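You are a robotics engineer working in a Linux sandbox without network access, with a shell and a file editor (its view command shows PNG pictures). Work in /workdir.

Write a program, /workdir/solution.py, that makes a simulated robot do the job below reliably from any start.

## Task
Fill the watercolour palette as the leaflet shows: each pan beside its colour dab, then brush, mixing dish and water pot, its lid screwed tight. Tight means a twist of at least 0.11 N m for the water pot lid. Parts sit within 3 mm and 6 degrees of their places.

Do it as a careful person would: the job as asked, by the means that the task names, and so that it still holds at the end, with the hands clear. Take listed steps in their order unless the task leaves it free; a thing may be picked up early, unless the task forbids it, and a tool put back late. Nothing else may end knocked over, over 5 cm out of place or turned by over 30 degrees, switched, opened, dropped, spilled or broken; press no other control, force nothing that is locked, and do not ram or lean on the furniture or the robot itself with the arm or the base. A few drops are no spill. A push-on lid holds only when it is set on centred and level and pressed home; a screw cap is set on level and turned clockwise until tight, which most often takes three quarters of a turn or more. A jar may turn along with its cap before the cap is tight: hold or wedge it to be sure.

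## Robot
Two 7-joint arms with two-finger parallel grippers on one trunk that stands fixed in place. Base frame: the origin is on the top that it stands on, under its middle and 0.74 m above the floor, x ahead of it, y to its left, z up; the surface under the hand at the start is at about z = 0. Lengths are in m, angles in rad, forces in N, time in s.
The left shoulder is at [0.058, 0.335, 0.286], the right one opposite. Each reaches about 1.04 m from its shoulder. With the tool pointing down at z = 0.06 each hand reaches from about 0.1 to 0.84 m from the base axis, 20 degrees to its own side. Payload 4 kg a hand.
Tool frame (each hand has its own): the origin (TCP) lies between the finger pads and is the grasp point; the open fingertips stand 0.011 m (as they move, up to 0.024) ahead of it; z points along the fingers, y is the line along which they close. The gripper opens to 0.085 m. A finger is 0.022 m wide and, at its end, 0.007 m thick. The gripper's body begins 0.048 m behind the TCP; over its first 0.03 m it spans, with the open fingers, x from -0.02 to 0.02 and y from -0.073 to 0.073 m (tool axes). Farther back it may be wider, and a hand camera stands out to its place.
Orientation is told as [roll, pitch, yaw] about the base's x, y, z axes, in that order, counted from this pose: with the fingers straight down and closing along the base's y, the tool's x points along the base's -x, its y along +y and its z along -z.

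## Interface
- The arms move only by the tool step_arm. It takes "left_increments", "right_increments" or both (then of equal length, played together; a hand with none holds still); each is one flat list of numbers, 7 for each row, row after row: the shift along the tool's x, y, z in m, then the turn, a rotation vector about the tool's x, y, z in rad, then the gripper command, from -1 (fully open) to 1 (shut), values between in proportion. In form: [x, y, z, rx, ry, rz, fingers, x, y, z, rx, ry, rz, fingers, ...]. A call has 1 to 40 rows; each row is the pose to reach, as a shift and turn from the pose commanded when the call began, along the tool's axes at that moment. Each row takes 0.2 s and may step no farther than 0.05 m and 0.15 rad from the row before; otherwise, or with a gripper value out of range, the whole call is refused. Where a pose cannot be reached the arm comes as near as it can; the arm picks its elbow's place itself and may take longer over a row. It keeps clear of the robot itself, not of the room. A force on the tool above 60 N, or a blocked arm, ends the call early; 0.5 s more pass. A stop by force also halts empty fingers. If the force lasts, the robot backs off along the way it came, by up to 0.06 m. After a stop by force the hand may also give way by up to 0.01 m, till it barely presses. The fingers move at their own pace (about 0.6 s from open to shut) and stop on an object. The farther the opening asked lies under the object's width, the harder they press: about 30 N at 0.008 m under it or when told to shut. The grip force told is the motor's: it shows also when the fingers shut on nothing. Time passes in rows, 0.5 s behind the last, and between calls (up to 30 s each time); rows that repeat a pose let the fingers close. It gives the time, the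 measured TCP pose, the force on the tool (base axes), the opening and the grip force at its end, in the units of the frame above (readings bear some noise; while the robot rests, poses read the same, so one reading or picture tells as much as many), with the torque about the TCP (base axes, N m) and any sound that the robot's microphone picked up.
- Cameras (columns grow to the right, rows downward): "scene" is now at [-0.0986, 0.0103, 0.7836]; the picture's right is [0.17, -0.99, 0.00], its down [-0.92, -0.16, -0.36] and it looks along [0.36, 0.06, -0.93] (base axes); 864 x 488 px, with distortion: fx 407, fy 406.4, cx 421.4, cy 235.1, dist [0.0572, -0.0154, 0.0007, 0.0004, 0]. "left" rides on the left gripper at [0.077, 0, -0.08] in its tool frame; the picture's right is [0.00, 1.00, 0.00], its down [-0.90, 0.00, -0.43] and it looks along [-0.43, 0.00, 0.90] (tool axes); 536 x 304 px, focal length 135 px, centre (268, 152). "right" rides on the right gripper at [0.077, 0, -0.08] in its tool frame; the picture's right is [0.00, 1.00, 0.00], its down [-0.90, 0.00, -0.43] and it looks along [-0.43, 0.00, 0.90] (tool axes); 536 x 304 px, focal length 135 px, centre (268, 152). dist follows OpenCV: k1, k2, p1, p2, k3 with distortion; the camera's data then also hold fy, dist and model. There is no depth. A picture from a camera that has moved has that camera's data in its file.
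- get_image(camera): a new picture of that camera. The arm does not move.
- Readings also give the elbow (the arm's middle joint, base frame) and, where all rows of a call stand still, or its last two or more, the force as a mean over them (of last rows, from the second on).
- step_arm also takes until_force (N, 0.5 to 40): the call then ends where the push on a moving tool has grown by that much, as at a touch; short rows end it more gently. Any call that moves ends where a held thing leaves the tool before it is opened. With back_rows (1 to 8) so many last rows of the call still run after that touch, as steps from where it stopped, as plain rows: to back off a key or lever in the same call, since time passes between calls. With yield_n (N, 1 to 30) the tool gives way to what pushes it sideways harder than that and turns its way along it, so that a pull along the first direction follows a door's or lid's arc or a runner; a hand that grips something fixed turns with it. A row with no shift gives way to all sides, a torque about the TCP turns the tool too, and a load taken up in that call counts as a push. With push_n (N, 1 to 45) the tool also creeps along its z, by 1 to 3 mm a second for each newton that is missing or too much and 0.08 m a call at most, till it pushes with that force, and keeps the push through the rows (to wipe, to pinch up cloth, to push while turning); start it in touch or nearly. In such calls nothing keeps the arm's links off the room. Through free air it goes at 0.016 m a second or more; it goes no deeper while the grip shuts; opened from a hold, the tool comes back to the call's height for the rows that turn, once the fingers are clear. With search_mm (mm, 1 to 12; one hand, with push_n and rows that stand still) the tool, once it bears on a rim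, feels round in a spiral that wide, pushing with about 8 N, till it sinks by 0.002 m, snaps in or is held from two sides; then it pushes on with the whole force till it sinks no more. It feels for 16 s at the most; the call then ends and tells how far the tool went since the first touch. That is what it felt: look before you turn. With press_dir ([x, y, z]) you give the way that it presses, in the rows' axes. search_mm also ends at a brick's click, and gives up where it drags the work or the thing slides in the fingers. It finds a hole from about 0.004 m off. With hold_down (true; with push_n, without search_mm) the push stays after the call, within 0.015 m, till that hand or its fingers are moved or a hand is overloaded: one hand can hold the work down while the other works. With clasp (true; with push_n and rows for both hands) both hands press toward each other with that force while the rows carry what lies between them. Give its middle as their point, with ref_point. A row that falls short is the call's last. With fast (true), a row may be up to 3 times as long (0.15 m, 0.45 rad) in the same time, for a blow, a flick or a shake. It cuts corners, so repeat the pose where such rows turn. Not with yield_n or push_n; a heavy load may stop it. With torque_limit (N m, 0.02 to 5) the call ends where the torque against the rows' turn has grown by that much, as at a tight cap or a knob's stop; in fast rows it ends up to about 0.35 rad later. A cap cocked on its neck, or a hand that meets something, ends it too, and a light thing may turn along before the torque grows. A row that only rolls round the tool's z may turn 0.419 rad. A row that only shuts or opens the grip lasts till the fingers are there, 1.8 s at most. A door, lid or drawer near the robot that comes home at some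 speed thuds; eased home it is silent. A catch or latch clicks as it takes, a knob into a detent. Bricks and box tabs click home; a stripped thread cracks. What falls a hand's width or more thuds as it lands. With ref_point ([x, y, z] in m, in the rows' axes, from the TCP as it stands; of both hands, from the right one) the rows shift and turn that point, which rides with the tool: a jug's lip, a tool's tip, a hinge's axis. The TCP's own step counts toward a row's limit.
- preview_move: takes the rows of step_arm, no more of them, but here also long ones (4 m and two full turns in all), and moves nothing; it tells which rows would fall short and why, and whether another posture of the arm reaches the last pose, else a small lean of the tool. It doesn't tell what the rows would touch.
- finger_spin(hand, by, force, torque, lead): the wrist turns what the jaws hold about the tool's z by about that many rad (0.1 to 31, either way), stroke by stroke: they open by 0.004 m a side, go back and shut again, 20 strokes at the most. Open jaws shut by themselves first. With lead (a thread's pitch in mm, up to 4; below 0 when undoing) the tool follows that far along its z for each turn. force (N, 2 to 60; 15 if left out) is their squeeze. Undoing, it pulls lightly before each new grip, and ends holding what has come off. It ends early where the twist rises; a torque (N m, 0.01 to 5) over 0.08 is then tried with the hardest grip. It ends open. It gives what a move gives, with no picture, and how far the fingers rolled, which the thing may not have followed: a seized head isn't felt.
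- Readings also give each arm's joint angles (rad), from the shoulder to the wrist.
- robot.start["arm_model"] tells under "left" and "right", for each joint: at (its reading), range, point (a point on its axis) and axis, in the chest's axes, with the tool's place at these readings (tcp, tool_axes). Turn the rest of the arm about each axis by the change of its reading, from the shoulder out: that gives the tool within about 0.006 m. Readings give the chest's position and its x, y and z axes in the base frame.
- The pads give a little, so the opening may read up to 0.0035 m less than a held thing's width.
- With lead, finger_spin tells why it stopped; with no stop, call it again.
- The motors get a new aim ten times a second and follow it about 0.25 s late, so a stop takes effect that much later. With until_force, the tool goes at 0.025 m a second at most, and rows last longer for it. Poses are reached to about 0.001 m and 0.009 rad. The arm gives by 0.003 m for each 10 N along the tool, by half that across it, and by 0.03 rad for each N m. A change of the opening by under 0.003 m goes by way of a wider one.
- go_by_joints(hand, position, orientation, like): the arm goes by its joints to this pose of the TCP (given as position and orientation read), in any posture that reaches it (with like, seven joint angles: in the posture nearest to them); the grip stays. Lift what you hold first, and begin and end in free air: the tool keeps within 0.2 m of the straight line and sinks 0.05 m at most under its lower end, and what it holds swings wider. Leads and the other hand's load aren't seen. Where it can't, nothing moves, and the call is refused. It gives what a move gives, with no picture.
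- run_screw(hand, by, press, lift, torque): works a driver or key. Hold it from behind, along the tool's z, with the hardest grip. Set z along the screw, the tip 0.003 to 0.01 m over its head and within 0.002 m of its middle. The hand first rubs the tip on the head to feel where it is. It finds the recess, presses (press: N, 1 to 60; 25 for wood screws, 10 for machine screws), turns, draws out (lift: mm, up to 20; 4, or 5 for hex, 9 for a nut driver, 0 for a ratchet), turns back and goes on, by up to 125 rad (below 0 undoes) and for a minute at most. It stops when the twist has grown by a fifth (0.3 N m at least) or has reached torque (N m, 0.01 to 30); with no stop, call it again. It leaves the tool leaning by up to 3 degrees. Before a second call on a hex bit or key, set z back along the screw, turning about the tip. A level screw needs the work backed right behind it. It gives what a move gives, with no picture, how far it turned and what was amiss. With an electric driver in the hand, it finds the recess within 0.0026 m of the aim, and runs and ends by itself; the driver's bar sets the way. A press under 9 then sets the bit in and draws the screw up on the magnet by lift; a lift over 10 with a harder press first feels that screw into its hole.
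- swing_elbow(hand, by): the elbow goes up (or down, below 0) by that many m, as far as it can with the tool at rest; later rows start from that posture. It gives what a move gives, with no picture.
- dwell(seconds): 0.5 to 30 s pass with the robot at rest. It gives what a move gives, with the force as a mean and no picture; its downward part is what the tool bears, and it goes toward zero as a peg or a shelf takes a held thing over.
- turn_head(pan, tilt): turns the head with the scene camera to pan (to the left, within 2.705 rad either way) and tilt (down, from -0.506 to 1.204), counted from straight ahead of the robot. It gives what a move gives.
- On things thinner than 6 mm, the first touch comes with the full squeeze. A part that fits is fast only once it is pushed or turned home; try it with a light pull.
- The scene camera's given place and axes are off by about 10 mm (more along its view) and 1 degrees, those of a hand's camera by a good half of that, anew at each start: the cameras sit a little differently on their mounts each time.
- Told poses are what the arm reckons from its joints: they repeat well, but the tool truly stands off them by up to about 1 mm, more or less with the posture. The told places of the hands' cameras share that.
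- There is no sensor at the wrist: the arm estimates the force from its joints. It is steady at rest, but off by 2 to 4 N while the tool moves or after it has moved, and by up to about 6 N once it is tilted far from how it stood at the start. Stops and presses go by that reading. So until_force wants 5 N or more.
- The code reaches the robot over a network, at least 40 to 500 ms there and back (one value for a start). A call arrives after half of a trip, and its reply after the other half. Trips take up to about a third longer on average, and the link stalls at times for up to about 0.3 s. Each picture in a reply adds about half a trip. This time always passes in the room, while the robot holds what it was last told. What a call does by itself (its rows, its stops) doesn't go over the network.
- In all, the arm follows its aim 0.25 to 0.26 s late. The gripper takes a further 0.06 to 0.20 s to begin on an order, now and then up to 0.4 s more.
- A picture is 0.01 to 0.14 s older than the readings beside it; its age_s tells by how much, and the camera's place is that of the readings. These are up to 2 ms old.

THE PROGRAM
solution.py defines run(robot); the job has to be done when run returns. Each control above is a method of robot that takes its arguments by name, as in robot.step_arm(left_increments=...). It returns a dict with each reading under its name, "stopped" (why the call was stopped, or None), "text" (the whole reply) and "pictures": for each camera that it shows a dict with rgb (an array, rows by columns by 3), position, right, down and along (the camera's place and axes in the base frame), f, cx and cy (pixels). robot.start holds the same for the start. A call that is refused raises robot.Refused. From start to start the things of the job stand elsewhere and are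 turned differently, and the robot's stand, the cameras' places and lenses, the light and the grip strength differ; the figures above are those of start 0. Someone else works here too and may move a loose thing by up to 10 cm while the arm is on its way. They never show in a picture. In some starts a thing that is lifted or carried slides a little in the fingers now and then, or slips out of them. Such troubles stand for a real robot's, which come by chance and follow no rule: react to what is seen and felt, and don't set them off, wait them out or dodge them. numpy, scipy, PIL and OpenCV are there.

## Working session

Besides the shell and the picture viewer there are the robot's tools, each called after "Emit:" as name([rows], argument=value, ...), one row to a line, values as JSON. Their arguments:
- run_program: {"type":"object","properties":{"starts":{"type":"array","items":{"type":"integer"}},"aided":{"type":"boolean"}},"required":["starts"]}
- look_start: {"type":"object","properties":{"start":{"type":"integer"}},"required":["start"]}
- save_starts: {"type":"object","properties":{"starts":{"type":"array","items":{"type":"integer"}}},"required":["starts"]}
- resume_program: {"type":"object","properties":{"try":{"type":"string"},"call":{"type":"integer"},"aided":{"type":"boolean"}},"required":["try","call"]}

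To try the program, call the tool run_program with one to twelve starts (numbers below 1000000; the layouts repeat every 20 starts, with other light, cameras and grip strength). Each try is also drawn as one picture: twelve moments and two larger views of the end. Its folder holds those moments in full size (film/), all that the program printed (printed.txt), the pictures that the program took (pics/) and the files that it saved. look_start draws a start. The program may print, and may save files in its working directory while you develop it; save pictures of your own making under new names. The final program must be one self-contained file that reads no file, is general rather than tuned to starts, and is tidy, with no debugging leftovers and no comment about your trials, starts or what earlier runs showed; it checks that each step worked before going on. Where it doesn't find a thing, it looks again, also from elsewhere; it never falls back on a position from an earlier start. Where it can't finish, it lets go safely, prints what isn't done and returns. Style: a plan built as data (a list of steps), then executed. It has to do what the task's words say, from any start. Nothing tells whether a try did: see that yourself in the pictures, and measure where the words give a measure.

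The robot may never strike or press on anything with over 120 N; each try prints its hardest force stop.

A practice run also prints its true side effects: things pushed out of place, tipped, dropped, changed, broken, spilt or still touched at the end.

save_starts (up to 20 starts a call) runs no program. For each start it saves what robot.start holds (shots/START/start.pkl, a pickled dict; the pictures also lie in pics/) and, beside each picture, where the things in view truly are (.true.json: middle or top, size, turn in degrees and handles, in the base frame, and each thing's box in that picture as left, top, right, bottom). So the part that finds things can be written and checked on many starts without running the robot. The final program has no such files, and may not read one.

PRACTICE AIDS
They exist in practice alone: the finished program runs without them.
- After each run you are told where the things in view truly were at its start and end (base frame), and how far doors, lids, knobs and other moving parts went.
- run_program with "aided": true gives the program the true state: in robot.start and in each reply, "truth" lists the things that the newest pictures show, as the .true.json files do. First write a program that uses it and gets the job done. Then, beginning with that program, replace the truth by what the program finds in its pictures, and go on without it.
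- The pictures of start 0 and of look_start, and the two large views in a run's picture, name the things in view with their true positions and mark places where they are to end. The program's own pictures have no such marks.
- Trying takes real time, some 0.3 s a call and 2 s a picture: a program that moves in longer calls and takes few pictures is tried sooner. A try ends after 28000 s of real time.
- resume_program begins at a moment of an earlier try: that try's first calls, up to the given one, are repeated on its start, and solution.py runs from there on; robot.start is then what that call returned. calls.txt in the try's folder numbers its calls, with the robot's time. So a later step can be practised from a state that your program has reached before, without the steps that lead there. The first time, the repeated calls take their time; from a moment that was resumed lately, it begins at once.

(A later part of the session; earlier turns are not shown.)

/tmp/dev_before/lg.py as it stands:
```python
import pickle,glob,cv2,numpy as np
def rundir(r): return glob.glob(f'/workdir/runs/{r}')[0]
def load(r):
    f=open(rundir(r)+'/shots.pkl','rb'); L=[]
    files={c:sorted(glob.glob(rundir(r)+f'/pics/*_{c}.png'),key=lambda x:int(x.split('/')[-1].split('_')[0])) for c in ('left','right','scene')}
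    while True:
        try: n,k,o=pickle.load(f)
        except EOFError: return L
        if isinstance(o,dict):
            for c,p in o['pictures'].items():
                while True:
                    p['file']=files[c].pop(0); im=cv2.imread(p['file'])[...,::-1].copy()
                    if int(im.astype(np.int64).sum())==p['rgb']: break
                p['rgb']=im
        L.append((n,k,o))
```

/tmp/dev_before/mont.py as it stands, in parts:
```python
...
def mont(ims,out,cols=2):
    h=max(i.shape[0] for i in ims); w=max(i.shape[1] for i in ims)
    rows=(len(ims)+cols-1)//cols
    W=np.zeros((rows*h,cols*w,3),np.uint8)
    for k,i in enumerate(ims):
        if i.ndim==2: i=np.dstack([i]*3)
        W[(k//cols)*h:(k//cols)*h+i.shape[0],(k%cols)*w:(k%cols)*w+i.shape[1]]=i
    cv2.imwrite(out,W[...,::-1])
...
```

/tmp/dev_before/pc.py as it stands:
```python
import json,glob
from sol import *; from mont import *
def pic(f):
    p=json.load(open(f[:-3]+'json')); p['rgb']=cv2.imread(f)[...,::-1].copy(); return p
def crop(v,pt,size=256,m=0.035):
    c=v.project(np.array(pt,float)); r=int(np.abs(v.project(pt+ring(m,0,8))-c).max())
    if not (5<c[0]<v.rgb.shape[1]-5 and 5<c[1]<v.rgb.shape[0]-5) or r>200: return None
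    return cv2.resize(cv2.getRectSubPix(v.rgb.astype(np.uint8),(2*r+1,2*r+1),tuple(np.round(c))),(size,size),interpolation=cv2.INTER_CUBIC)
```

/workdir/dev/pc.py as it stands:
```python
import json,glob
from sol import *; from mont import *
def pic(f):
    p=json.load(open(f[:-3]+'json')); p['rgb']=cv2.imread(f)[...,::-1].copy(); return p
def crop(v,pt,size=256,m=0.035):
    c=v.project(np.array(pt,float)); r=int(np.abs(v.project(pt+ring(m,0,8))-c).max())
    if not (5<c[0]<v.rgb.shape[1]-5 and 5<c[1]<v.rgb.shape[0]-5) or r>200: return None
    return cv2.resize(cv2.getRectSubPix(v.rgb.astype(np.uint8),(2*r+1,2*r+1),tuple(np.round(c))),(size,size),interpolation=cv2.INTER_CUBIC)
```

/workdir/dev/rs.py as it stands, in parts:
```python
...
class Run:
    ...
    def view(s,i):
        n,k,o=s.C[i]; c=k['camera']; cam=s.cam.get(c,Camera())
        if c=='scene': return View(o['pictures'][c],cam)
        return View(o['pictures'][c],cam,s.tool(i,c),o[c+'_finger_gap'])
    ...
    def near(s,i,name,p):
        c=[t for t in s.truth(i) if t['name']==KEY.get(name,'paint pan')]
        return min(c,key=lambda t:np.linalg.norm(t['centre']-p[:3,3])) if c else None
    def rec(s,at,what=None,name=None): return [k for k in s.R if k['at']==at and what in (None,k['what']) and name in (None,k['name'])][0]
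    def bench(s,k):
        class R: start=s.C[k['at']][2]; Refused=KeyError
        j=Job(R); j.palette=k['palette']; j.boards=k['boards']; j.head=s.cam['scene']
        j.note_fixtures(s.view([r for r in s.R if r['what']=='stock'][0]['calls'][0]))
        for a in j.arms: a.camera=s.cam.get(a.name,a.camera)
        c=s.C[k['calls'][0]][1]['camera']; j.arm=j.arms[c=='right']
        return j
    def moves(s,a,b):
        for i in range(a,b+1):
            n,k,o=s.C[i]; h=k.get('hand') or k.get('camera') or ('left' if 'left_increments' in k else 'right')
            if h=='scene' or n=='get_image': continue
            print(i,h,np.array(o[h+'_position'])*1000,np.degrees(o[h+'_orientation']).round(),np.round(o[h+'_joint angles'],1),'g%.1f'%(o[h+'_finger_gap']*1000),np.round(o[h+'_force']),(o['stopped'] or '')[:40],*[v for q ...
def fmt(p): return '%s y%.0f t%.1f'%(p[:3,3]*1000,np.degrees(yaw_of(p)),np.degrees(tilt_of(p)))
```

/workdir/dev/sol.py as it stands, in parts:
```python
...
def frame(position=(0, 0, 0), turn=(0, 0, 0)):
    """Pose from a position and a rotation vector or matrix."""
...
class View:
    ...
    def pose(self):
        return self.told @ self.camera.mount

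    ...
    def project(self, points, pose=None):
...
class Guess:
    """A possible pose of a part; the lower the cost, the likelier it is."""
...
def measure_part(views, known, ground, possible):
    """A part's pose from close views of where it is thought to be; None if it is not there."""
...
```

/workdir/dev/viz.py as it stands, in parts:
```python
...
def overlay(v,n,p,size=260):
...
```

```bash
cd /workdir; cat dev/crop.py dev/rs.py dev/t_re.py; grep -h "measure brush" runs/02[23]_*/printed.txt | cut -c1-130
```

```text
from rs import *
import sys
# crop.py RUN:call:name[:radius] -> both views round the true place of the most tilted thing of that kind near the guess
ims=[]
for a in sys.argv[1:]:
    s,at,n=a.split(':')[:3]; r=Run(s); k=r.rec(int(at),'measure',n)
    for c in k['calls']:
        v=r.view(c); T=[t for t in r.truth(c) if t['name']==KEY.get(n,'paint pan') and np.linalg.norm(t['centre']-k['pose'][:3,3])<.09]
        t=max(T,key=lambda t:t['tilt']) if T else dict(centre=k['pose'][:3,3]); print(s,c,t.get('centre'),t.get('yaw'),t.get('tilt'))
        m=v.project(np.array([t['centre']]))[0]; R=45
        im=cv2.resize(cv2.getRectSubPix(v.rgb.astype(np.uint8),(2*R+1,2*R+1),tuple(map(float,m))),(320,320),interpolation=cv2.INTER_CUBIC); ims.append(im)
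mont(ims,'/tmp/a.png',4)
from lg import *
from pc import *
from viz import overlay
np.set_printoptions(precision=1,suppress=True,linewidth=200)
KEY={'brush':'pocket brush','pot':'square water pot','dish':'mixing dish','lid':'water pot lid'}
class Run:
    def __init__(s,r):
        s.name=r; s.C=[]; s.R=[]
        for n,k,o in load(r):
            if n[0]=='#': s.R.append(dict(k,what=n[1:],at=len(s.C)-1))
            elif isinstance(o,dict): s.C.append((n,k,{**s.C[-1][2],**o} if n=='get_image' else o))
        s.cam={}
        for k in s.R:
            c=s.C[k['calls'][0]][1]['camera']; s.cam.setdefault(c,Camera(**k['cam']))
        s.shots=[i for i,c in enumerate(s.C) if c[0]=='get_image']
    def view(s,i):
        n,k,o=s.C[i]; c=k['camera']; cam=s.cam.get(c,Camera())
        if c=='scene': return View(o['pictures'][c],cam)
        return View(o['pictures'][c],cam,s.tool(i,c),o[c+'_finger_gap'])
    def tool(s,i,c):
        o=s.C[i][2]; return frame(o[c+'_position'],Rotation.from_euler('xyz',o[c+'_orientation']).as_matrix())@DOWN
    def truth(s,i):
        t=s.C[i][2].get('truth') or []; return t['things'] if isinstance(t,dict) else t
    def near(s,i,name,p):
        c=[t for t in s.truth(i) if t['name']==KEY.get(name,'paint pan')]
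        return min(c,key=lambda t:np.linalg.norm(t['centre']-p[:3,3])) if c else None
    def rec(s,at,what=None,name=None): return [k for k in s.R if k['at']==at and what in (None,k['what']) and name in (None,k['name'])][0]
    def bench(s,k):
        class R: start=s.C[k['at']][2]; Refused=KeyError
        j=Job(R); j.palette=k['palette']; j.boards=k['boards']; j.head=s.cam['scene']
        j.note_fixtures(s.view([r for r in s.R if r['what']=='stock'][0]['calls'][0]))
        for a in j.arms: a.camera=s.cam.get(a.name,a.camera)
        c=s.C[k['calls'][0]][1]['camera']; j.arm=j.arms[c=='right']
        return j
    def moves(s,a,b):
        for i in range(a,b+1):
            n,k,o=s.C[i]; h=k.get('hand') or k.get('camera') or ('left' if 'left_increments' in k else 'right')
            if h=='scene' or n=='get_image': continue
            print(i,h,np.array(o[h+'_position'])*1000,np.degrees(o[h+'_orientation']).round(),np.round(o[h+'_joint angles'],1),'g%.1f'%(o[h+'_finger_gap']*1000),np.round(o[h+'_force']),(o['stopped'] or '')[:40],*[v for q,v in o.items() if 'out of reach' in q])
def fmt(p): return '%s y%.0f t%.1f'%(p[:3,3]*1000,np.degrees(yaw_of(p)),np.degrees(tilt_of(p)))
# t_re.py RUN_startN[:call,call..] ... : replays measure records with the present code; prints those that differ (or the named ones)
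from rs import *
import sys,time
def placed(r,k,j):
    T=r.truth(k['calls'][0])+r.truth(k['calls'][1])
    return {n for n in KINDS if n!=k['name'] and any(t['name']==KEY.get(n,'paint pan') and t['tilt']<8+180*(n=='brush') and np.linalg.norm(t['centre']-j.place_of(n)[:3,3])<.003 for t in T)}
for a in sys.argv[1:]:
    s,*c=a.split(':'); c=[int(x) for x in c[0].split(',')] if c else None; r=Run(s); j=None; N=0; T=0
    for k in r.R:
        if k['what']!='measure' or (c and k['at'] not in c): continue
        j=j or r.bench(k); j.palette=k['palette']; j.placed=placed(r,k,j)
        vs=[r.view(i) for i in k['calls']]; t0=time.time()
        g=measure_part(vs,Guess(k['name'],k['pose'],0),j.ground,j.possible); o=k['result']; N+=1; T+=time.time()-t0
        if c or (g is None)!=(o is None) or g and abs(g.pose-o[0]).max()>1e-3:
            t=r.near(k['calls'][1],k['name'],g.pose if g else o[0] if o else k['pose'])
            print(s,k['at'],k['name'],'old',o and fmt(o[0])+' c%.2f'%o[1],'| new',g and g.name+fmt(g.pose)+' c%.2f'%g.cost,'| true',t and (t['centre'],t['tilt']))
    print(s,N,'%.2fs each'%(T/N))
  [339 617s] measure brush [ 419.7 -236.    18.6] y-1 t0.1 c0.22  | err [-0.3  0.   0.6] y0 true t9
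  [353 638s] measure brush [310.5  78.1  30.5] y0 t0.2 c0.12  | err [0.5 0.1 0.5] y0 true t9
  [430 806s] measure brush [315.9  80.2  31.1] y-3 t2.2 c0.14  | err [-0.1  0.2  1.1] y-0 true t9
  [291 530s] measure brush [ 417.5 -286.9   19.7] y-4 t0.8 c0.30  | err [-0.5  0.1  1.7] y1 true t9
  [306 554s] measure brush [309.1  26.5  30.9] y-1 t0.7 c0.19  | err [-0.9 -0.5  0.9] y-1 true t9
  [376 725s] measure brush [309.1  26.6  31.5] y-0 t2.9 c0.16  | err [-0.9 -0.4  1.5] y-0 true t9
  [384 698s] measure brush [ 365.5 -247.3   18.7] y3 t0.1 c0.15  | err [ 0.5 -0.3  0.7] y1 true t9
  [398 719s] measure brush [259.8  77.7  31. ] y-0 t0.2 c0.14  | err [-0.2 -0.3  1. ] y-0 true t9
  [490 911s] measure brush [259.8  77.5  30.9] y0 t1.6 c0.13  | err [-0.2 -0.5  0.9] y0 true t9
  [323 612s] measure brush [ 412.5 -135.1   18.9] y0 t0.1 c0.13  | err [-0.5 -0.1  0.9] y0 true t9
  [337 634s] measure brush [310.5 178.2  31.7] y0 t0.2 c0.21  | err [-0.5  0.2  1.7] y0 true t6
  [404 808s] measure brush [310.4 178.6  31.3] y0 t0.8 c0.11  | err [-0.6  0.6  1.3] y0 true t8
  [340 617s] measure brush [ 415.9 -127.1   18.4] y1 t0.0 c0.15  | err [-0.1 -1.1  0.4] y-0 true t9
  [354 638s] measure brush [310.5 176.8  30.7] y-0 t0.1 c0.15  | err [ 0.5 -1.2  0.7] y-0 true t9
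  [421 791s] measure brush [310.2 177.   31.4] y-0 t2.4 c0.20  | err [ 0.2 -1.   1.4] y-0 true t9
  [306 578s] measure brush [ 438.1 -322.    19.7] y0 t0.7 c0.17  | err [-0.9 -0.   1.7] y0 true t9
  [321 602s] measure brush [309.4 -22.2  31.3] y-0 t0.6 c0.17  | err [-0.6 -0.2  1.3] y-0 true t9
  [385 760s] measure brush [309.8 -22.4  31.3] y0 t2.1 c0.16  | err [-0.2 -0.4  1.3] y0 true t9
  [292 604s] measure brush [ 425.6 -265.8   18.4] y-5 t0.9 c0.27  | err [-0.4  0.2  0.4] y-0 true t9
  [306 630s] measure brush [309.5  76.2  31.1] y-1 t1.3 c0.25  | err [-0.5 -0.8  1.1] y-1 true t9
  [380 830s] measure brush [310.   76.   31.1] y1 t2.8 c0.18  | err [ 0.  -1.   1.1] y1 true t9
  [384 840s] measure brush [309.9  76.1  30.8] y-0 t0.0 c0.20  | err [-0.1 -0.9  0.8] y-0 true t9
  [350 672s] measure brush [ 416.2 -154.5   19.8] y6 t0.8 c0.24  | err [ 1.2 -0.5  1.8] y-0 true t9
  [365 695s] measure brush [310.9 177.4  31.3] y0 t1.0 c0.15  | err [ 0.9 -0.6  1.3] y0 true t9
  [432 845s] measure brush [311.2 177.6  31. ] y0 t0.2 c0.12  | err [ 1.2 -0.4  1. ] y0 true t9
  [344 643s] measure brush [ 412.1 -235.1   19. ] y0 t0.6 c0.13  | err [-0.9 -0.1  1. ] y0 true t9
  [358 666s] measure brush [308.8  76.8  30.6] y0 t0.1 c0.10  | err [-0.2 -0.2  0.6] y0 true t9
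  [425 831s] measure brush [308.6  76.7  31.1] y0 t1.4 c0.11  | err [-0.4 -0.3  1.1] y0 true t9
  [363 673s] measure brush [ 362.4 -185.    18.7] y0 t0.0 c0.29  | err [-0.6 -0.   0.7] y0 true t9
  [377 694s] measure brush [259.5 127.4  30.7] y0 t0.3 c0.13  | err [-0.5 -0.6  0.7] y0 true t9
  [442 839s] measure brush [259.4 127.8  31.4] y0 t2.5 c0.18  | err [-0.6 -0.2  1.4] y0 true t9
  [319 592s] measure brush [ 369.2 -358.5   18.9] y-4 t0.1 c0.25  | err [ 0.2 -1.5  0.9] y-0 true t9
  [334 616s] measure brush [260.2 -22.4  31. ] y0 t0.1 c0.22  | err [ 0.2 -0.4  1. ] y0 true t9
  [392 792s] measure brush [ 362.5 -336.1   18.9] y0 t0.1 c0.29  | err [-0.5 -1.1  0.9] y0 true t9
  [407 818s] measure brush [260.9 -23.3  30.9] y0 t0.4 c0.22  | err [ 0.9 -0.3  0.9] y0 true t9
  [483 1012s] measure brush [260.7 -23.7  31.6] y0 t2.4 c0.13  | err [ 0.7 -0.7  1.6] y0 true t9
  [319 593s] measure brush [ 369.1 -358.3   19. ] y-4 t0.0 c0.23  | err [ 0.1 -1.3  1. ] y-0 true t9
  [334 616s] measure brush [260.6 -22.6  30.9] y0 t0.0 c0.11  | err [ 0.6 -0.6  0.9] y0 true t9
  [410 790s] measure brush [260.6 -22.7  31.2] y0 t2.1 c0.11  | err [ 0.6 -0.7  1.2] y0 true t9
  [414 796s] measure brush [260.7 -22.5  30.8] y-0 t0.1 c0.15  | err [ 0.7 -0.5  0.8] y-0 true t9
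  [491 918s] measure brush [ 462.6 -219.5   18.6] y4 t0.1 c0.22  | err [ 0.6 -0.5  0.6] y-0 true t9
  [506 940s] measure brush [310.5  77.2  30.2] y-0 t0.6 c0.16  | err [ 0.5 -0.8  0.2] y-0 true t9
  [573 1097s] measure brush [310.6  77.1  31.3] y0 t1.8 c0.11  | err [0.6 0.1 1.3] y0 true t9
  [352 678s] measure brush [ 457.7 -131.5   19.2] y-1 t0.1 c0.16  | err [0.7 0.5 1.2] y0 true t9
  [366 700s] measure brush [309.9 177.7  30.3] y-0 t0.5 c0.24  | err [-0.1 -0.3  0.3] y-0 true t9
  [433 859s] measure brush [310.2 177.6  32.2] y0 t3.1 c0.14  | err [0.2 0.6 2.2] y0 true t9
  [368 663s] measure brush [ 413.1 -284.7   18.9] y0 t0.3 c0.19  | err [0.1 0.3 0.9] y0 true t9
  [383 685s] measure brush [310.1  27.2  31. ] y-0 t0.5 c0.12  | err [0.1 0.2 1. ] y-0 true t9
  [447 840s] measure brush [310.9  27.   31.5] y-0 t2.3 c0.13  | err [ 0.9 -1.   1.5] y1 true t9
  [451 846s] measure brush [310.5  27.3  30.9] y-1 t0.9 c0.20  | err [ 0.5 -0.7  0.9] y-0 true t9
  [181 367s] measure brush [ 446.8 -333.3   19.1] y7 t0.3 c0.12  | err [-1.2 -0.3  1.1] y0 true t9
  [330 609s] measure brush [ 447.5 -333.5   18.8] y8 t0.5 c0.10  | err [-0.5 -0.5  0.8] y1 true t9
  [344 630s] measure brush [309.2 -22.9  30.9] y0 t0.1 c0.12  | err [-0.8  0.1  0.9] y0 true t9
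  [420 803s] measure brush [309.2 -23.8  30.5] y0 t1.3 c0.14  | err [ 0.2 -0.8  0.5] y0 true t9
  [329 684s] measure brush [ 429.7 -371.1   18.3] y-4 t0.2 c0.14  | err [-0.3 -0.1  0.3] y1 true t9
  [343 710s] measure brush [308.9 -21.2  30.6] y0 t0.4 c0.18  | err [-1.1 -0.2  0.6] y0 true t9
  [418 898s] measure brush [308.4 -21.   30.9] y0 t1.3 c0.15  | err [-1.6  0.   0.9] y0 true t9
  [309 550s] measure brush [ 412.3 -230.6    9.6] y-0 t1.4 c0.31  | err [-0.7  4.4 -8.4] y-0 true t9
  [323 572s] measure brush [310.2  75.3  30.8] y-0 t0.9 c0.22  | err [0.2 0.3 0.8] y-0 true t9
  [327 579s] measure brush [310.2  74.9  30.2] y-0 t0.8 c0.20  | err [ 0.2 -0.1  0.2] y-0 true t9
  [334 604s] measure brush [310.1  75.1  30.6] y-0 t0.7 c0.19  | err [0.1 0.1 0.6] y-0 true t9
  [338 640s] measure brush NONE at [310.2  75.2  30.4] y-0 t0.0| err [0.2 0.2 0.4] y-0 true t9
  [395 782s] measure brush [310.4  75.2  30.8] y-0 t0.9 c0.32  | err [0.4 0.2 0.8] y-0 true t9
  [399 818s] measure brush [309.5  75.2  30. ] y0 t0.6 c0.39  | err [-0.5  0.2  0. ] y0 true t9
  [418 873s] measure brush NONE at [309.7  77.9  29.5] y-0 t0.0| err [-0.3  0.9 -0.5] y-0 true t9
  [469 997s] measure brush [310.   77.4  31.5] y0 t1.2 c0.37  | err [-0.   0.4  1.5] y0 true t9
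  [340 686s] measure brush [ 412.8 -235.3   19.3] y0 t0.6 c0.22  | err [-0.2 -0.3  1.3] y0 true t9
  [354 711s] measure brush [310.8  77.6  30.6] y0 t0.3 c0.18  | err [-0.2 -0.4  0.6] y0 true t9
  [429 901s] measure brush [310.7  77.1  30.4] y0 t0.7 c0.07  | err [-0.3  0.1  0.4] y0 true t9
  [398 684s] measure brush [ 426.  -325.7   17.7] y-2 t0.2 c0.13  | err [-1.  -1.7 -0.3] y-0 true t9
  [412 705s] measure brush [309.8 -20.9  30.8] y0 t0.0 c0.19  | err [-0.2 -0.9  0.8] y0 true t9
  [487 856s] measure brush [309.9 -21.   31.3] y0 t0.8 c0.12  | err [-0.1 -1.   1.3] y0 true t9
  [491 866s] measure brush [309.7 -20.7  30.7] y0 t0.1 c0.17  | err [-0.3 -0.7  0.7] y0 true t9
  [347 670s] measure brush [ 369.7 -357.6   19. ] y-4 t0.2 c0.17  | err [ 0.7 -0.6  1. ] y-0 true t9
  [361 692s] measure brush [261.4 -22.7  30.4] y1 t0.0 c0.16  | err [1.4 0.3 0.4] y1 true t8
  [442 872s] measure brush [261.3 -22.4  32.4] y-0 t1.2 c0.12  | err [0.3 0.6 2.4] y-0 true t9
  [388 724s] measure brush [ 362.6 -336.2   18.9] y0 t0.2 c0.26  | err [-0.4 -1.2  0.9] y0 true t9
  [402 746s] measure brush [261.6 -23.5  30.9] y0 t0.4 c0.10  | err [ 0.6 -1.5  0.9] y0 true t9
  [483 942s] measure brush [261.4 -23.3  31.7] y0 t2.3 c0.11  | err [ 0.4 -1.3  1.7] y0 true t9
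  [487 947s] measure brush [261.2 -23.3  30.2] y0 t0.3 c0.21  | err [ 0.2 -1.3  0.2] y0 true t9
  [326 677s] measure brush [ 369.2 -357.8   18.9] y-4 t0.2 c0.22  | err [ 0.2 -0.8  0.9] y-0 true t9
  [341 703s] measure brush [260.8 -23.   30.7] y1 t0.3 c0.21  | err [ 0.8 -1.   0.7] y1 true t9
  [428 901s] measure brush [260.5 -23.   31.3] y0 t1.7 c0.09  | err [ 0.5 -1.   1.3] y0 true t9
```

```bash
cd /workdir/dev; cat viz.py | head -40; cat > t_b119.py <<'E'
from rs import *
r=Run('023_start119'); ims=[]
for at in (309,338,418):
    k=r.rec(at,'measure','brush')
    for c in k['calls']:
        v=r.view(c); t=r.near(c,'brush',k['pose']); p=t['centre'] if t else k['pose'][:3,3]
        m=v.project(np.array([p]))[0]; R=100
        print(at,c,'eye',(v.pose[:3,3]-p)*1000, 'white',v.camera.white, v.camera.colours['brush'].round(3).tolist())
        im=cv2.resize(cv2.getRectSubPix(v.rgb.astype(np.uint8),(2*R+1,2*R+1),tuple(map(float,m))),(500,500),interpolation=cv2.INTER_CUBIC); ims.append(im)
    print(fmt(k['pose']),k['result'] and fmt(k['result'][0]))
mont(ims,'/tmp/a.png',2)
E
./py t_b119.py
```

```text
from sol import *; from mont import *
def overlay(v,n,p,size=260):
    face=KINDS[n].face(p)
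    c=v.project(apply(p,face.outlines[0])); m=np.round((c.max(0)+c.min(0))/2); r=int(np.ptp(c,axis=0).max()*(.9 if n=="brush" else .5)+8); sc=size/(2*r+1)
    im=cv2.resize(cv2.getRectSubPix(v.rgb.astype(np.uint8),(2*r+1,2*r+1),tuple(m)),(size,size),interpolation=cv2.INTER_CUBIC)
    f=lambda x:np.round(((x-m+r+.5)*sc-.5)*16).astype(np.int32)
    pts,nr,found,w=find_edges(v,n,face,p,0,(1,))[:4]
    for a in v.project(apply(p,pts)): cv2.circle(im,tuple(map(int,f(a))),12,(0,255,255),-1,cv2.LINE_AA,4)
    for a,k in zip(found,w*v.shows(found)): cv2.circle(im,tuple(map(int,f(a))),20,(0,255,0) if k>.5 else (255,0,255),-1,cv2.LINE_AA,4)
    return im
309 306 eye [ 90.5  85.7 119.4] white [194.6 202.  197.6] [0.36, 0.1, 0.11]
309 309 eye [  1.8 -75.3 139.7] white [194.6 202.  197.6] [0.36, 0.1, 0.11]
[ 417.  -236.7   10.5] y-0 t0.2 [ 412.3 -230.6    9.6] y-0 t1.4
338 336 eye [-100.5  -30.8  121.7] white [194.6 202.  197.6] [0.36, 0.1, 0.11]
338 338 eye [ -2.  -96.3  65.6] white [194.6 202.  197.6] [0.36, 0.1, 0.11]
[310.2  75.2  30.4] y-0 t0.0 None
418 416 eye [ -2.2 -95.4  66. ] white [194.6 202.  197.6] [0.36, 0.1, 0.11]
418 418 eye [ 98.2 -31.4 119.7] white [194.6 202.  197.6] [0.36, 0.1, 0.11]
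[309.7  77.9  29.5] y-0 t0.0 None
```

View /tmp/a.png

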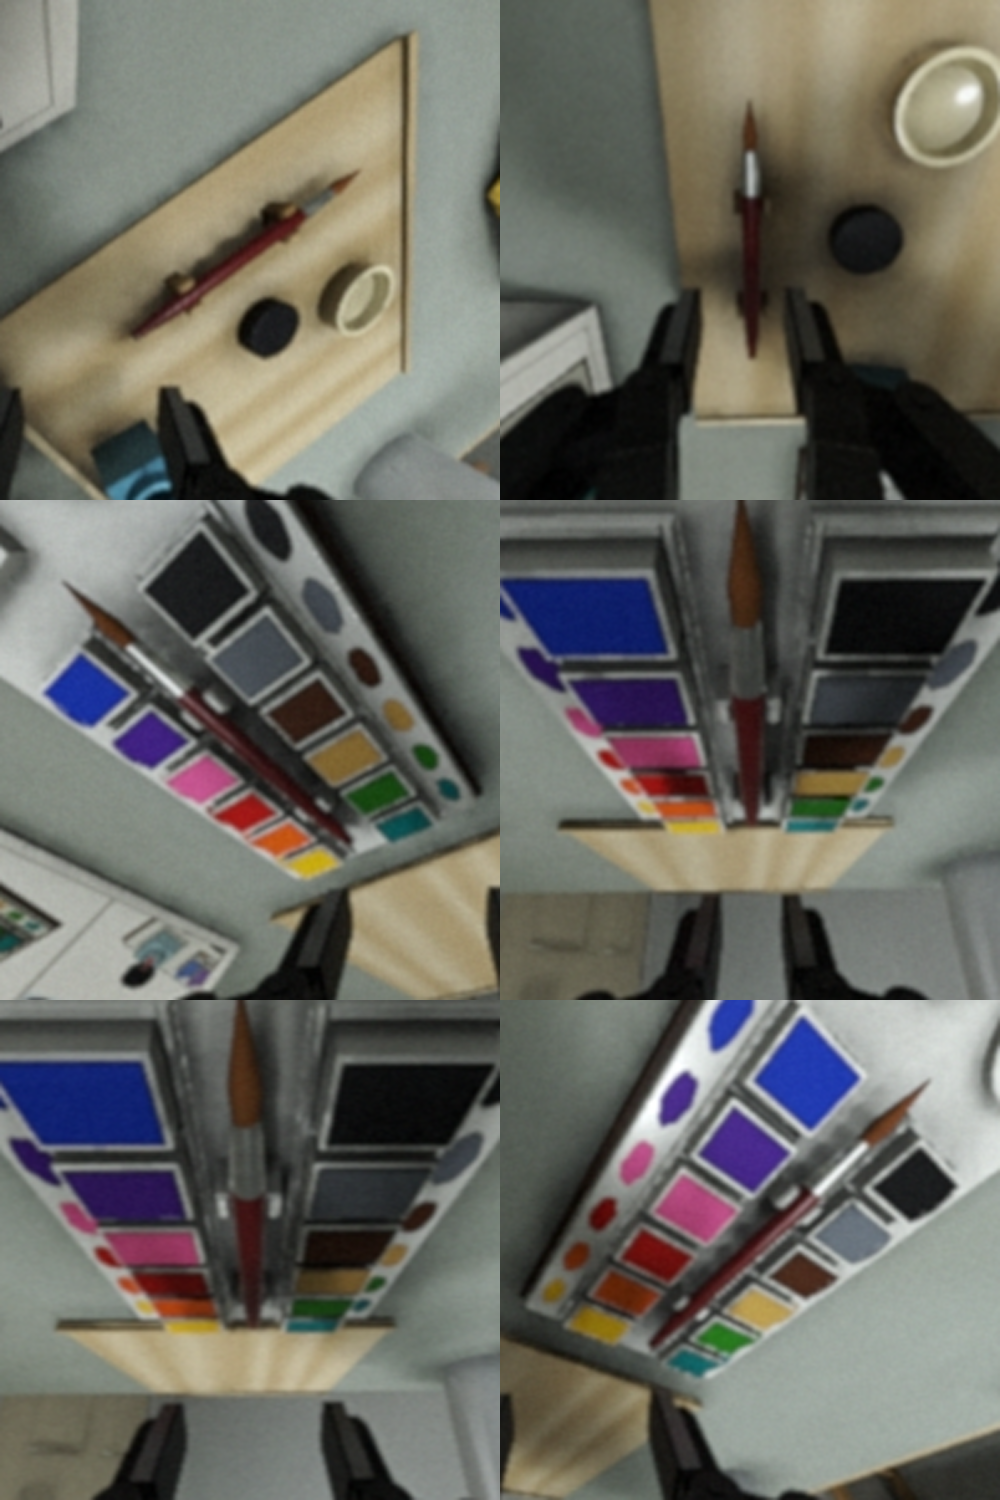

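```bash
cd /workdir/dev; cat > t_b119.py <<'E'
from rs import *
import sol
r=Run('023_start119'); ims=[]
r.moves(310,331)
of=sol.fit_part
def fp(views,name,pose,spread,search,held=False):
    p,m=of(views,name,pose,spread,search,held); print('   fit',fmt(pose),'->',fmt(p),'m%.2f'%m,[round(float(of([v],name,p,spread*0+1e-6,0)[1]),2) for v in views]); return p,m
sol.fit_part=fp
for at in (309,338,418):
    k=r.rec(at,'measure','brush'); j=r.bench(k); vs=[r.view(c) for c in k['calls']]
    g=measure_part(vs,Guess('brush',k['pose'],0),j.ground,j.possible); print(at,g and fmt(g.pose))
    t=r.near(k['calls'][0],'brush',k['pose']); tp=frame(t['centre'],k['pose'][:3,:3])
    ims+=[overlay(v,'brush',p,400) for p in (g.pose if g else k['pose'],tp) for v in vs]
mont(ims,'/tmp/a.png',4)
E
./py t_b119.py; cat p2*.py
```

```text
310 left [ 412.5 -223.9   57.2] [ 0. -0. 90.] [ 1.2  1.1  0.5  0.9 -0.5  1.2  0.8] g22.9 [-1. -0. -1.] 
311 left [ 412.5 -223.2   31.6] [ 0. -0. 90.] [ 1.2  1.1  0.5  0.9 -0.5  1.2  0.8] g22.9 [ 0. -0. -2.] 
312 left [ 412.6 -223.2   31.8] [ 0. -0. 90.] [ 1.2  1.1  0.5  0.9 -0.5  1.2  0.8] g8.5 [ 0. -0. -1.] 
313 left [ 412.8 -223.8   56.5] [ 0. -0. 90.] [ 1.2  1.1  0.5  0.9 -0.4  1.2  0.8] g8.5 [-0. -1. -1.] 
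314 left [311.1  85.5  74.8] [ 0.  0. 90.] [ 1.1  0.5  0.5  2.2 -0.4  0.6  1.2] g8.5 [-0.  0. -0.] 
316 left [310.6  85.8  64.7] [ 0.  0. 90.] [ 1.1  0.5  0.4  2.2 -0.4  0.5  1.2] g8.5 [ 0. -2. -2.] 
317 left [310.3  86.2  47.1] [ 0.  0. 90.] [ 1.1  0.6  0.4  2.2 -0.5  0.5  1.3] g8.5 [-1. -1. -0.] 
318 left [310.1  86.3  47.5] [-0.  0. 90.] [ 1.1  0.6  0.4  2.2 -0.5  0.5  1.3] g15.1 [-1. -0.  0.] 
319 left [309.6  86.3  92.7] [-0.  0. 90.] [ 1.2  0.5  0.5  2.2 -0.4  0.6  1.2] g15.1 [ 0. -1. -1.] 
320 left [310.   85.8  92.5] [-0.  0. 90.] [ 1.2  0.5  0.5  2.1 -0.4  0.6  1.2] g50.4 [-0. -0. -1.] 
322 left [263.2 135.8 103. ] [  0. -20.  60.] [1.6 0.5 0.6 2.2 0.1 0.7 1.1] g50.4 [ 0. -1. -1.] 
324 left [263.2 133.8 103.9] [  0. -20.  60.] [1.6 0.5 0.6 2.2 0.1 0.7 1.1] g50.4 [-0. -1. -2.] 
326 left [310.5  82.3  95.7] [ 0.  0. 90.] [ 1.2  0.5  0.5  2.1 -0.4  0.6  1.2] g26.5 [ 0. -0. -1.] 
328 left [310.7  82.2  74.4] [ 0. -0. 90.] [ 1.1  0.5  0.5  2.1 -0.4  0.6  1.2] g18.4 [-0. -1. -0.] 
329 left [310.6  82.1  52.5] [ 0. -0. 90.] [ 1.1  0.6  0.4  2.2 -0.5  0.5  1.3] g18.0 [-1. -0. -1.] stopped in row 1 (left hand): the force 
330 left [310.3  82.2  88.1] [ 0.  0. 90.] [ 1.1  0.5  0.5  2.1 -0.4  0.6  1.2] g18.4 [-1.  0. -1.] 
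331 left [262.6 133.2 103.4] [  0. -20.  60.] [1.6 0.5 0.6 2.2 0.1 0.7 1.1] g50.0 [ 1. -1. -1.] 
   fit [ 417.  -236.7   10.5] y-0 t0.2 -> [ 412.3 -230.7    9.2] y-0 t1.1 m0.60 [0.69, 0.78]
   fit [ 412.3 -230.7    9.2] y-0 t1.1 -> [ 412.3 -230.6    9.6] y-0 t1.4 m0.69 [0.66, 0.78]
   fit [ 406.7 -240.5   10.5] y0 t0.0 -> [ 412.2 -234.2   17.8] y-0 t0.2 m0.70 [0.65, 0.77]
   fit [ 412.2 -234.2   17.8] y-0 t0.2 -> [ 412.3 -234.3   18. ] y-0 t0.1 m0.68 [0.68, 0.77]
   fit [ 412.3 -233.9   10.5] y0 t0.0 -> [ 412.3 -234.3   18.1] y-0 t0.2 m0.66 [0.68, 0.77]
   fit [ 412.3 -234.3   18.1] y-0 t0.2 -> [ 412.3 -234.3   18. ] y-0 t0.1 m0.69 [0.66, 0.78]
   fit [ 412.3 -252.9   10.5] y0 t0.0 -> [ 412.4 -233.9   18.2] y-1 t2.3 m0.57 [0.55, 0.67]
   fit [ 412.4 -233.9   18.2] y-1 t2.3 -> [ 412.3 -234.3   18. ] y-0 t0.0 m0.67 [0.66, 0.78]
   fit [ 407.  -211.1   10.5] y180 t0.0 -> [ 412.3 -234.3   18.4] y-0 t0.5 m0.58 [0.64, 0.76]
   fit [ 412.3 -234.3   18.4] y-0 t0.5 -> [ 412.3 -234.2   18.1] y-0 t0.2 m0.67 [0.68, 0.77]
   fit [ 407.9 -196.7   10.5] y-174 t0.0 -> [ 412.8 -234.1   18.8] y2 t2.7 m0.50 [0.67, 0.36]
   fit [ 412.8 -234.1   18.8] y2 t2.7 -> [ 412.4 -234.3   18.5] y-0 t0.7 m0.68 [0.69, 0.76]
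   fit [ 410.  -243.4   10.5] y0 t0.0 -> [ 412.3 -234.2   18. ] y-0 t0.0 m0.66 [0.67, 0.78]
   fit [ 412.3 -234.2   18. ] y-0 t0.0 -> [ 412.3 -234.3   18. ] y-0 t0.1 m0.68 [0.69, 0.78]
   fit [ 412.4 -235.1   18. ] y0 t0.0 -> [ 412.3 -234.3   18. ] y-0 t0.1 m0.69 [0.68, 0.78]
   fit [ 412.3 -234.3   18. ] y-0 t0.1 -> [ 412.3 -234.3   18.1] y-0 t0.2 m0.66 [0.67, 0.78]
309 [ 412.3 -230.6    9.6] y-0 t1.4
   fit [310.2  75.2  30.4] y-0 t0.0 -> [309.8  74.9  31. ] y-0 t0.6 m0.45 [0.8, 0.38]
   fit [309.8  74.9  31. ] y-0 t0.6 -> [309.9  74.8  30.8] y-1 t0.9 m0.40 [0.84, 0.44]
   fit [310.4  76.7  22.5] y0 t0.0 -> [310.1  74.9  30.4] y-1 t0.7 m0.47 [0.84, 0.46]
   fit [310.1  74.9  30.4] y-1 t0.7 -> [309.8  74.8  30.9] y-1 t1.1 m0.41 [0.83, 0.42]
   fit [317.3  69.   22.5] y0 t0.0 -> [310.6  75.2  30. ] y0 t0.2 m0.34 [0.81, 0.47]
   fit [310.6  75.2  30. ] y0 t0.2 -> [309.9  74.8  30.8] y-1 t0.9 m0.40 [0.83, 0.44]
   fit [318.3 114.1  22.5] y174 t0.0 -> [310.7  75.2  29.3] y-1 t0.5 m0.58 [0.78, 0.44]
   fit [310.7  75.2  29.3] y-1 t0.5 -> [309.9  74.8  30.7] y-1 t1.0 m0.46 [0.84, 0.46]
   fit [310.1  67.3  31.1] y0 t0.0 -> [309.8  74.8  31.2] y-0 t0.9 m0.48 [0.77, 0.38]
   fit [309.8  74.8  31.2] y-0 t0.9 -> [309.8  74.8  30.8] y-1 t1.0 m0.41 [0.83, 0.4]
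338 None
   fit [309.7  77.9  29.5] y-0 t0.0 -> [309.3  77.7  29.8] y0 t0.3 m0.46 [0.44, 0.89]
   fit [309.3  77.7  29.8] y0 t0.3 -> [309.3  77.7  29.8] y-0 t0.2 m0.45 [0.47, 0.86]
   fit [303.7  72.4  22.5] y0 t0.0 -> [309.8  77.9  30.4] y-2 t1.7 m0.37 [0.44, 0.81]
   fit [309.8  77.9  30.4] y-2 t1.7 -> [309.5  77.7  30. ] y-0 t0.0 m0.38 [0.41, 0.86]
   fit [310.5  79.6  22.5] y0 t0.0 -> [309.4  77.7  29.8] y-0 t0.1 m0.46 [0.48, 0.87]
   fit [309.4  77.7  29.8] y-0 t0.1 -> [309.3  77.7  29.8] y-0 t0.2 m0.46 [0.47, 0.86]
   fit [301.6 111.7  22.5] y-174 t0.0 -> [309.6  78.   28.3] y1 t1.8 m0.44 [0.45, 0.43]
   fit [309.6  78.   28.3] y1 t1.8 -> [309.3  77.8  29.6] y-0 t0.2 m0.46 [0.44, 0.82]
   fit [310.3  77.2  22.5] y6 t0.0 -> [309.8  78.5  27.2] y2 t3.5 m0.41 [0.49, 0.42]
   fit [309.8  78.5  27.2] y2 t3.5 -> [309.8  78.7  26.9] y1 t3.9 m0.40 [0.44, 0.4]
   fit [310.2  69.   30.5] y0 t0.0 -> [309.9  77.6  30.5] y-0 t0.2 m0.48 [0.43, 0.88]
   fit [309.9  77.6  30.5] y-0 t0.2 -> [309.3  77.7  29.8] y-0 t0.2 m0.48 [0.46, 0.88]
418 None
# ---------------------------------------------------------------- the things

# Rough colours, as shares of the palette's white, in the order of the dabs.
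PAINTS = {
    "yellow": (0.95, 0.78, 0.12), "orange": (0.92, 0.40, 0.11), "red": (0.76, 0.14, 0.13),
    "pink": (0.93, 0.40, 0.66), "purple": (0.32, 0.17, 0.58), "blue": (0.16, 0.26, 0.72),
    "teal": (0.11, 0.58, 0.59), "green": (0.20, 0.53, 0.15), "ochre": (0.88, 0.73, 0.38),
    "brown": (0.38, 0.20, 0.15), "grey": (0.48, 0.51, 0.56), "black": (0.11, 0.11, 0.12),
}
COLOURS = {**PAINTS, "brush": (0.36, 0.10, 0.11), "dish": (0.88, 0.81, 0.63),
           "pot": (0.22, 0.42, 0.52), "lid": (0.15, 0.15, 0.17), "white": (0.9, 0.9, 0.9)}

# The palette's frame lies on the table under the middle of the dabs.
FLOOR = 0.018
DABS = lattice([0.0573, -0.0573], 0.058 - 0.0232 * np.arange(6), [FLOOR + 0.0006])
TRAY = oblong(0.069, 0.114, FLOOR) - (0, 0.037, 0)
ROW = 0.0313
SEATS_Y = -0.114

QUARTER = np.pi / 2
UPRIGHT, ON_SIDE, ON_END, OVER = (0, 0, 0), (QUARTER, 0, 0), (0, QUARTER, 0), (np.pi, 0, 0)
TIPPED = 0.55
LEANING = ((0.35, 0, 0), (0, 0.35, 0), (0.7, 0, 0))


@dataclass(eq=False)
class Face:
    """How a part shows when it lies in certain ways: convex outlines of one colour.

    normal: the way that a flat face looks; None for the outline of a whole body.
    rimmed: a thin white line runs round it; blur then makes it look smaller than it is.
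    """
    outlines: list
    rests: tuple
    tolerance: float
    normal: tuple = None
    colour: str = None
    rimmed: bool = False

    def __post_init__(self):
        self.turns = np.array([(flat(0, 0, 0, yaw) @ frame(turn=rest))[:3, :3]
                               for rest in self.rests for yaw in np.radians(np.arange(0, 360, 6))])


@dataclass(eq=False)
class Kind:
    """A kind of part, in its own frame, which has the palette's axes once it is in place.

    patch: half the length and height of what the fingers can bear on, round each of the holds; the first is the best.
    sinks: how far it goes down past the rim of its seat.
    mouth: the radius and height of its open end, if it is hollow, and the least contrast that shows in it.
    """
    half: np.ndarray
    symmetry: int
    faces: list
    patch: tuple
    sinks: float
    holds: tuple = ((0, 0, 0),)
    mouth: tuple = None

    def __post_init__(self):
        self.half = np.array(self.half)
        x, y, z = self.half
        self.round = self.symmetry > 4
        self.corners = np.concatenate([ring(x, h) if self.round else oblong(x, y, h) for h in (-z, z)])

    def face(self, pose):
        """The face that shows from above."""
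        return max(self.faces, key=lambda face: pose[2, :3] @ face.normal if face.normal else 0.65)

    def bottom(self, pose):
        return apply(pose, self.corners)[:, 2].min()

    def equals(self, pose):
        """The poses that look the same as this one."""
        return [pose @ flat(0, 0, 0, 2 * np.pi * k / self.symmetry) for k in range(self.symmetry)]


def handle_ring(radius, y):
    return ring(radius, y, 12)[:, [0, 2, 1]]


PAN = Kind((0.015, 0.0095, 0.006), 2, patch=(0.0095, 0.006), sinks=0.0043, faces=[
    Face([np.r_[oblong(0.014, 0.0085, 0.0059), oblong(0.014, 0.0085, 0.0064)]],
         (UPRIGHT, *LEANING), 0.12, (0, 0, 1), rimmed=True),
    Face([lattice([-0.015, 0.015], [0.0095], [-0.006, 0.006])], (ON_SIDE,), 0.16, (0, 1, 0), "white"),
    Face([lattice([-0.015], [-0.0095, 0.0095], [-0.006, 0.006])], (ON_END,), 0.16, (-1, 0, 0), "white"),
    Face([oblong(0.015, 0.0095, -0.006)], (OVER, (2.55, 0, 0), (0, 2.5, 0)), 0.16, (0, 0, -1), "white")])
HANDLE = (-0.0283, 0.067)
BRUSH = Kind((0.0045, 0.067, 0.0045), 1, patch=(0.009, 0.002), sinks=0.0075,
             holds=((0, 0.007, -0.002), (0, -0.018, -0.002), (0, 0.032, -0.002)), faces=[
    Face([np.r_[handle_ring(0.0044, HANDLE[0]), handle_ring(0.0041, 0.035), handle_ring(0.0023, HANDLE[1])]],
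         (UPRIGHT,), 0.18)])
DISH = Kind((0.022, 0.022, 0.0075), 24, patch=(0.004, 0.007), sinks=0.0058, mouth=(0.0205, 0.007, 0.27), faces=[
    Face([ring(0.022, 0.0068), ring(0.019, 0.0068)], (UPRIGHT, LEANING[0]), 0.25, (0, 0, 1)),
    Face([ring(0.022, -0.0068)], (OVER,), 0.2, (0, 0, -1)),
    Face([np.r_[ring(0.022, -0.0072), ring(0.022, 0.0072)]], (ON_SIDE,), 0.2)])
POT = Kind((0.018, 0.018, 0.018), 4, patch=(0.011, 0.009), sinks=0.011, holds=((0, 0, -0.002),),
           mouth=(0.012, 0.018, 0.2), faces=[
    Face([np.r_[oblong(0.018, 0.018, -0.018), oblong(0.018, 0.018, 0.010), ring(0.014, 0.018)]],
         (UPRIGHT, ON_SIDE), 0.22)])
LID = Kind((0.017, 0.017, 0.0062), 24, patch=(0.004, 0.003), sinks=0.004, mouth=(0.013, -0.0062, 0.5), faces=[
    Face([np.r_[ring(0.017, -0.0062), ring(0.017, 0.0062)]], (UPRIGHT, LEANING[0], ON_SIDE), 0.15)])
KINDS = {**dict.fromkeys(PAINTS, PAN), "brush": BRUSH, "dish": DISH, "pot": POT, "lid": LID}

PLACES = {
    **{name: flat(np.sign(dab[0]) * ROW, dab[1], FLOOR + 0.006) for name, dab in zip(PAINTS, DABS)},
    "brush": flat(0, -0.009, FLOOR + 0.0115),
    "dish": flat(-ROW, SEATS_Y, FLOOR + 0.0075),
    "pot": flat(ROW, SEATS_Y, FLOOR + 0.018),
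    "lid": flat(ROW, SEATS_Y, FLOOR + 0.035),
}

# The leaflet's frame lies at the middle of its foot, with z up along its leaning face.
LEAFLET_LEAN = frame(turn=(0, 0.47, 0))
LEAFLET = np.array([(0, -0.21, 0.297), (0, -0.21, 0.002), (0, 0.21, 0.002), (0, 0.21, 0.297)])
BOARD_TOP = 0.006
BOARD = oblong(0.12, 0.125, BOARD_TOP)
```

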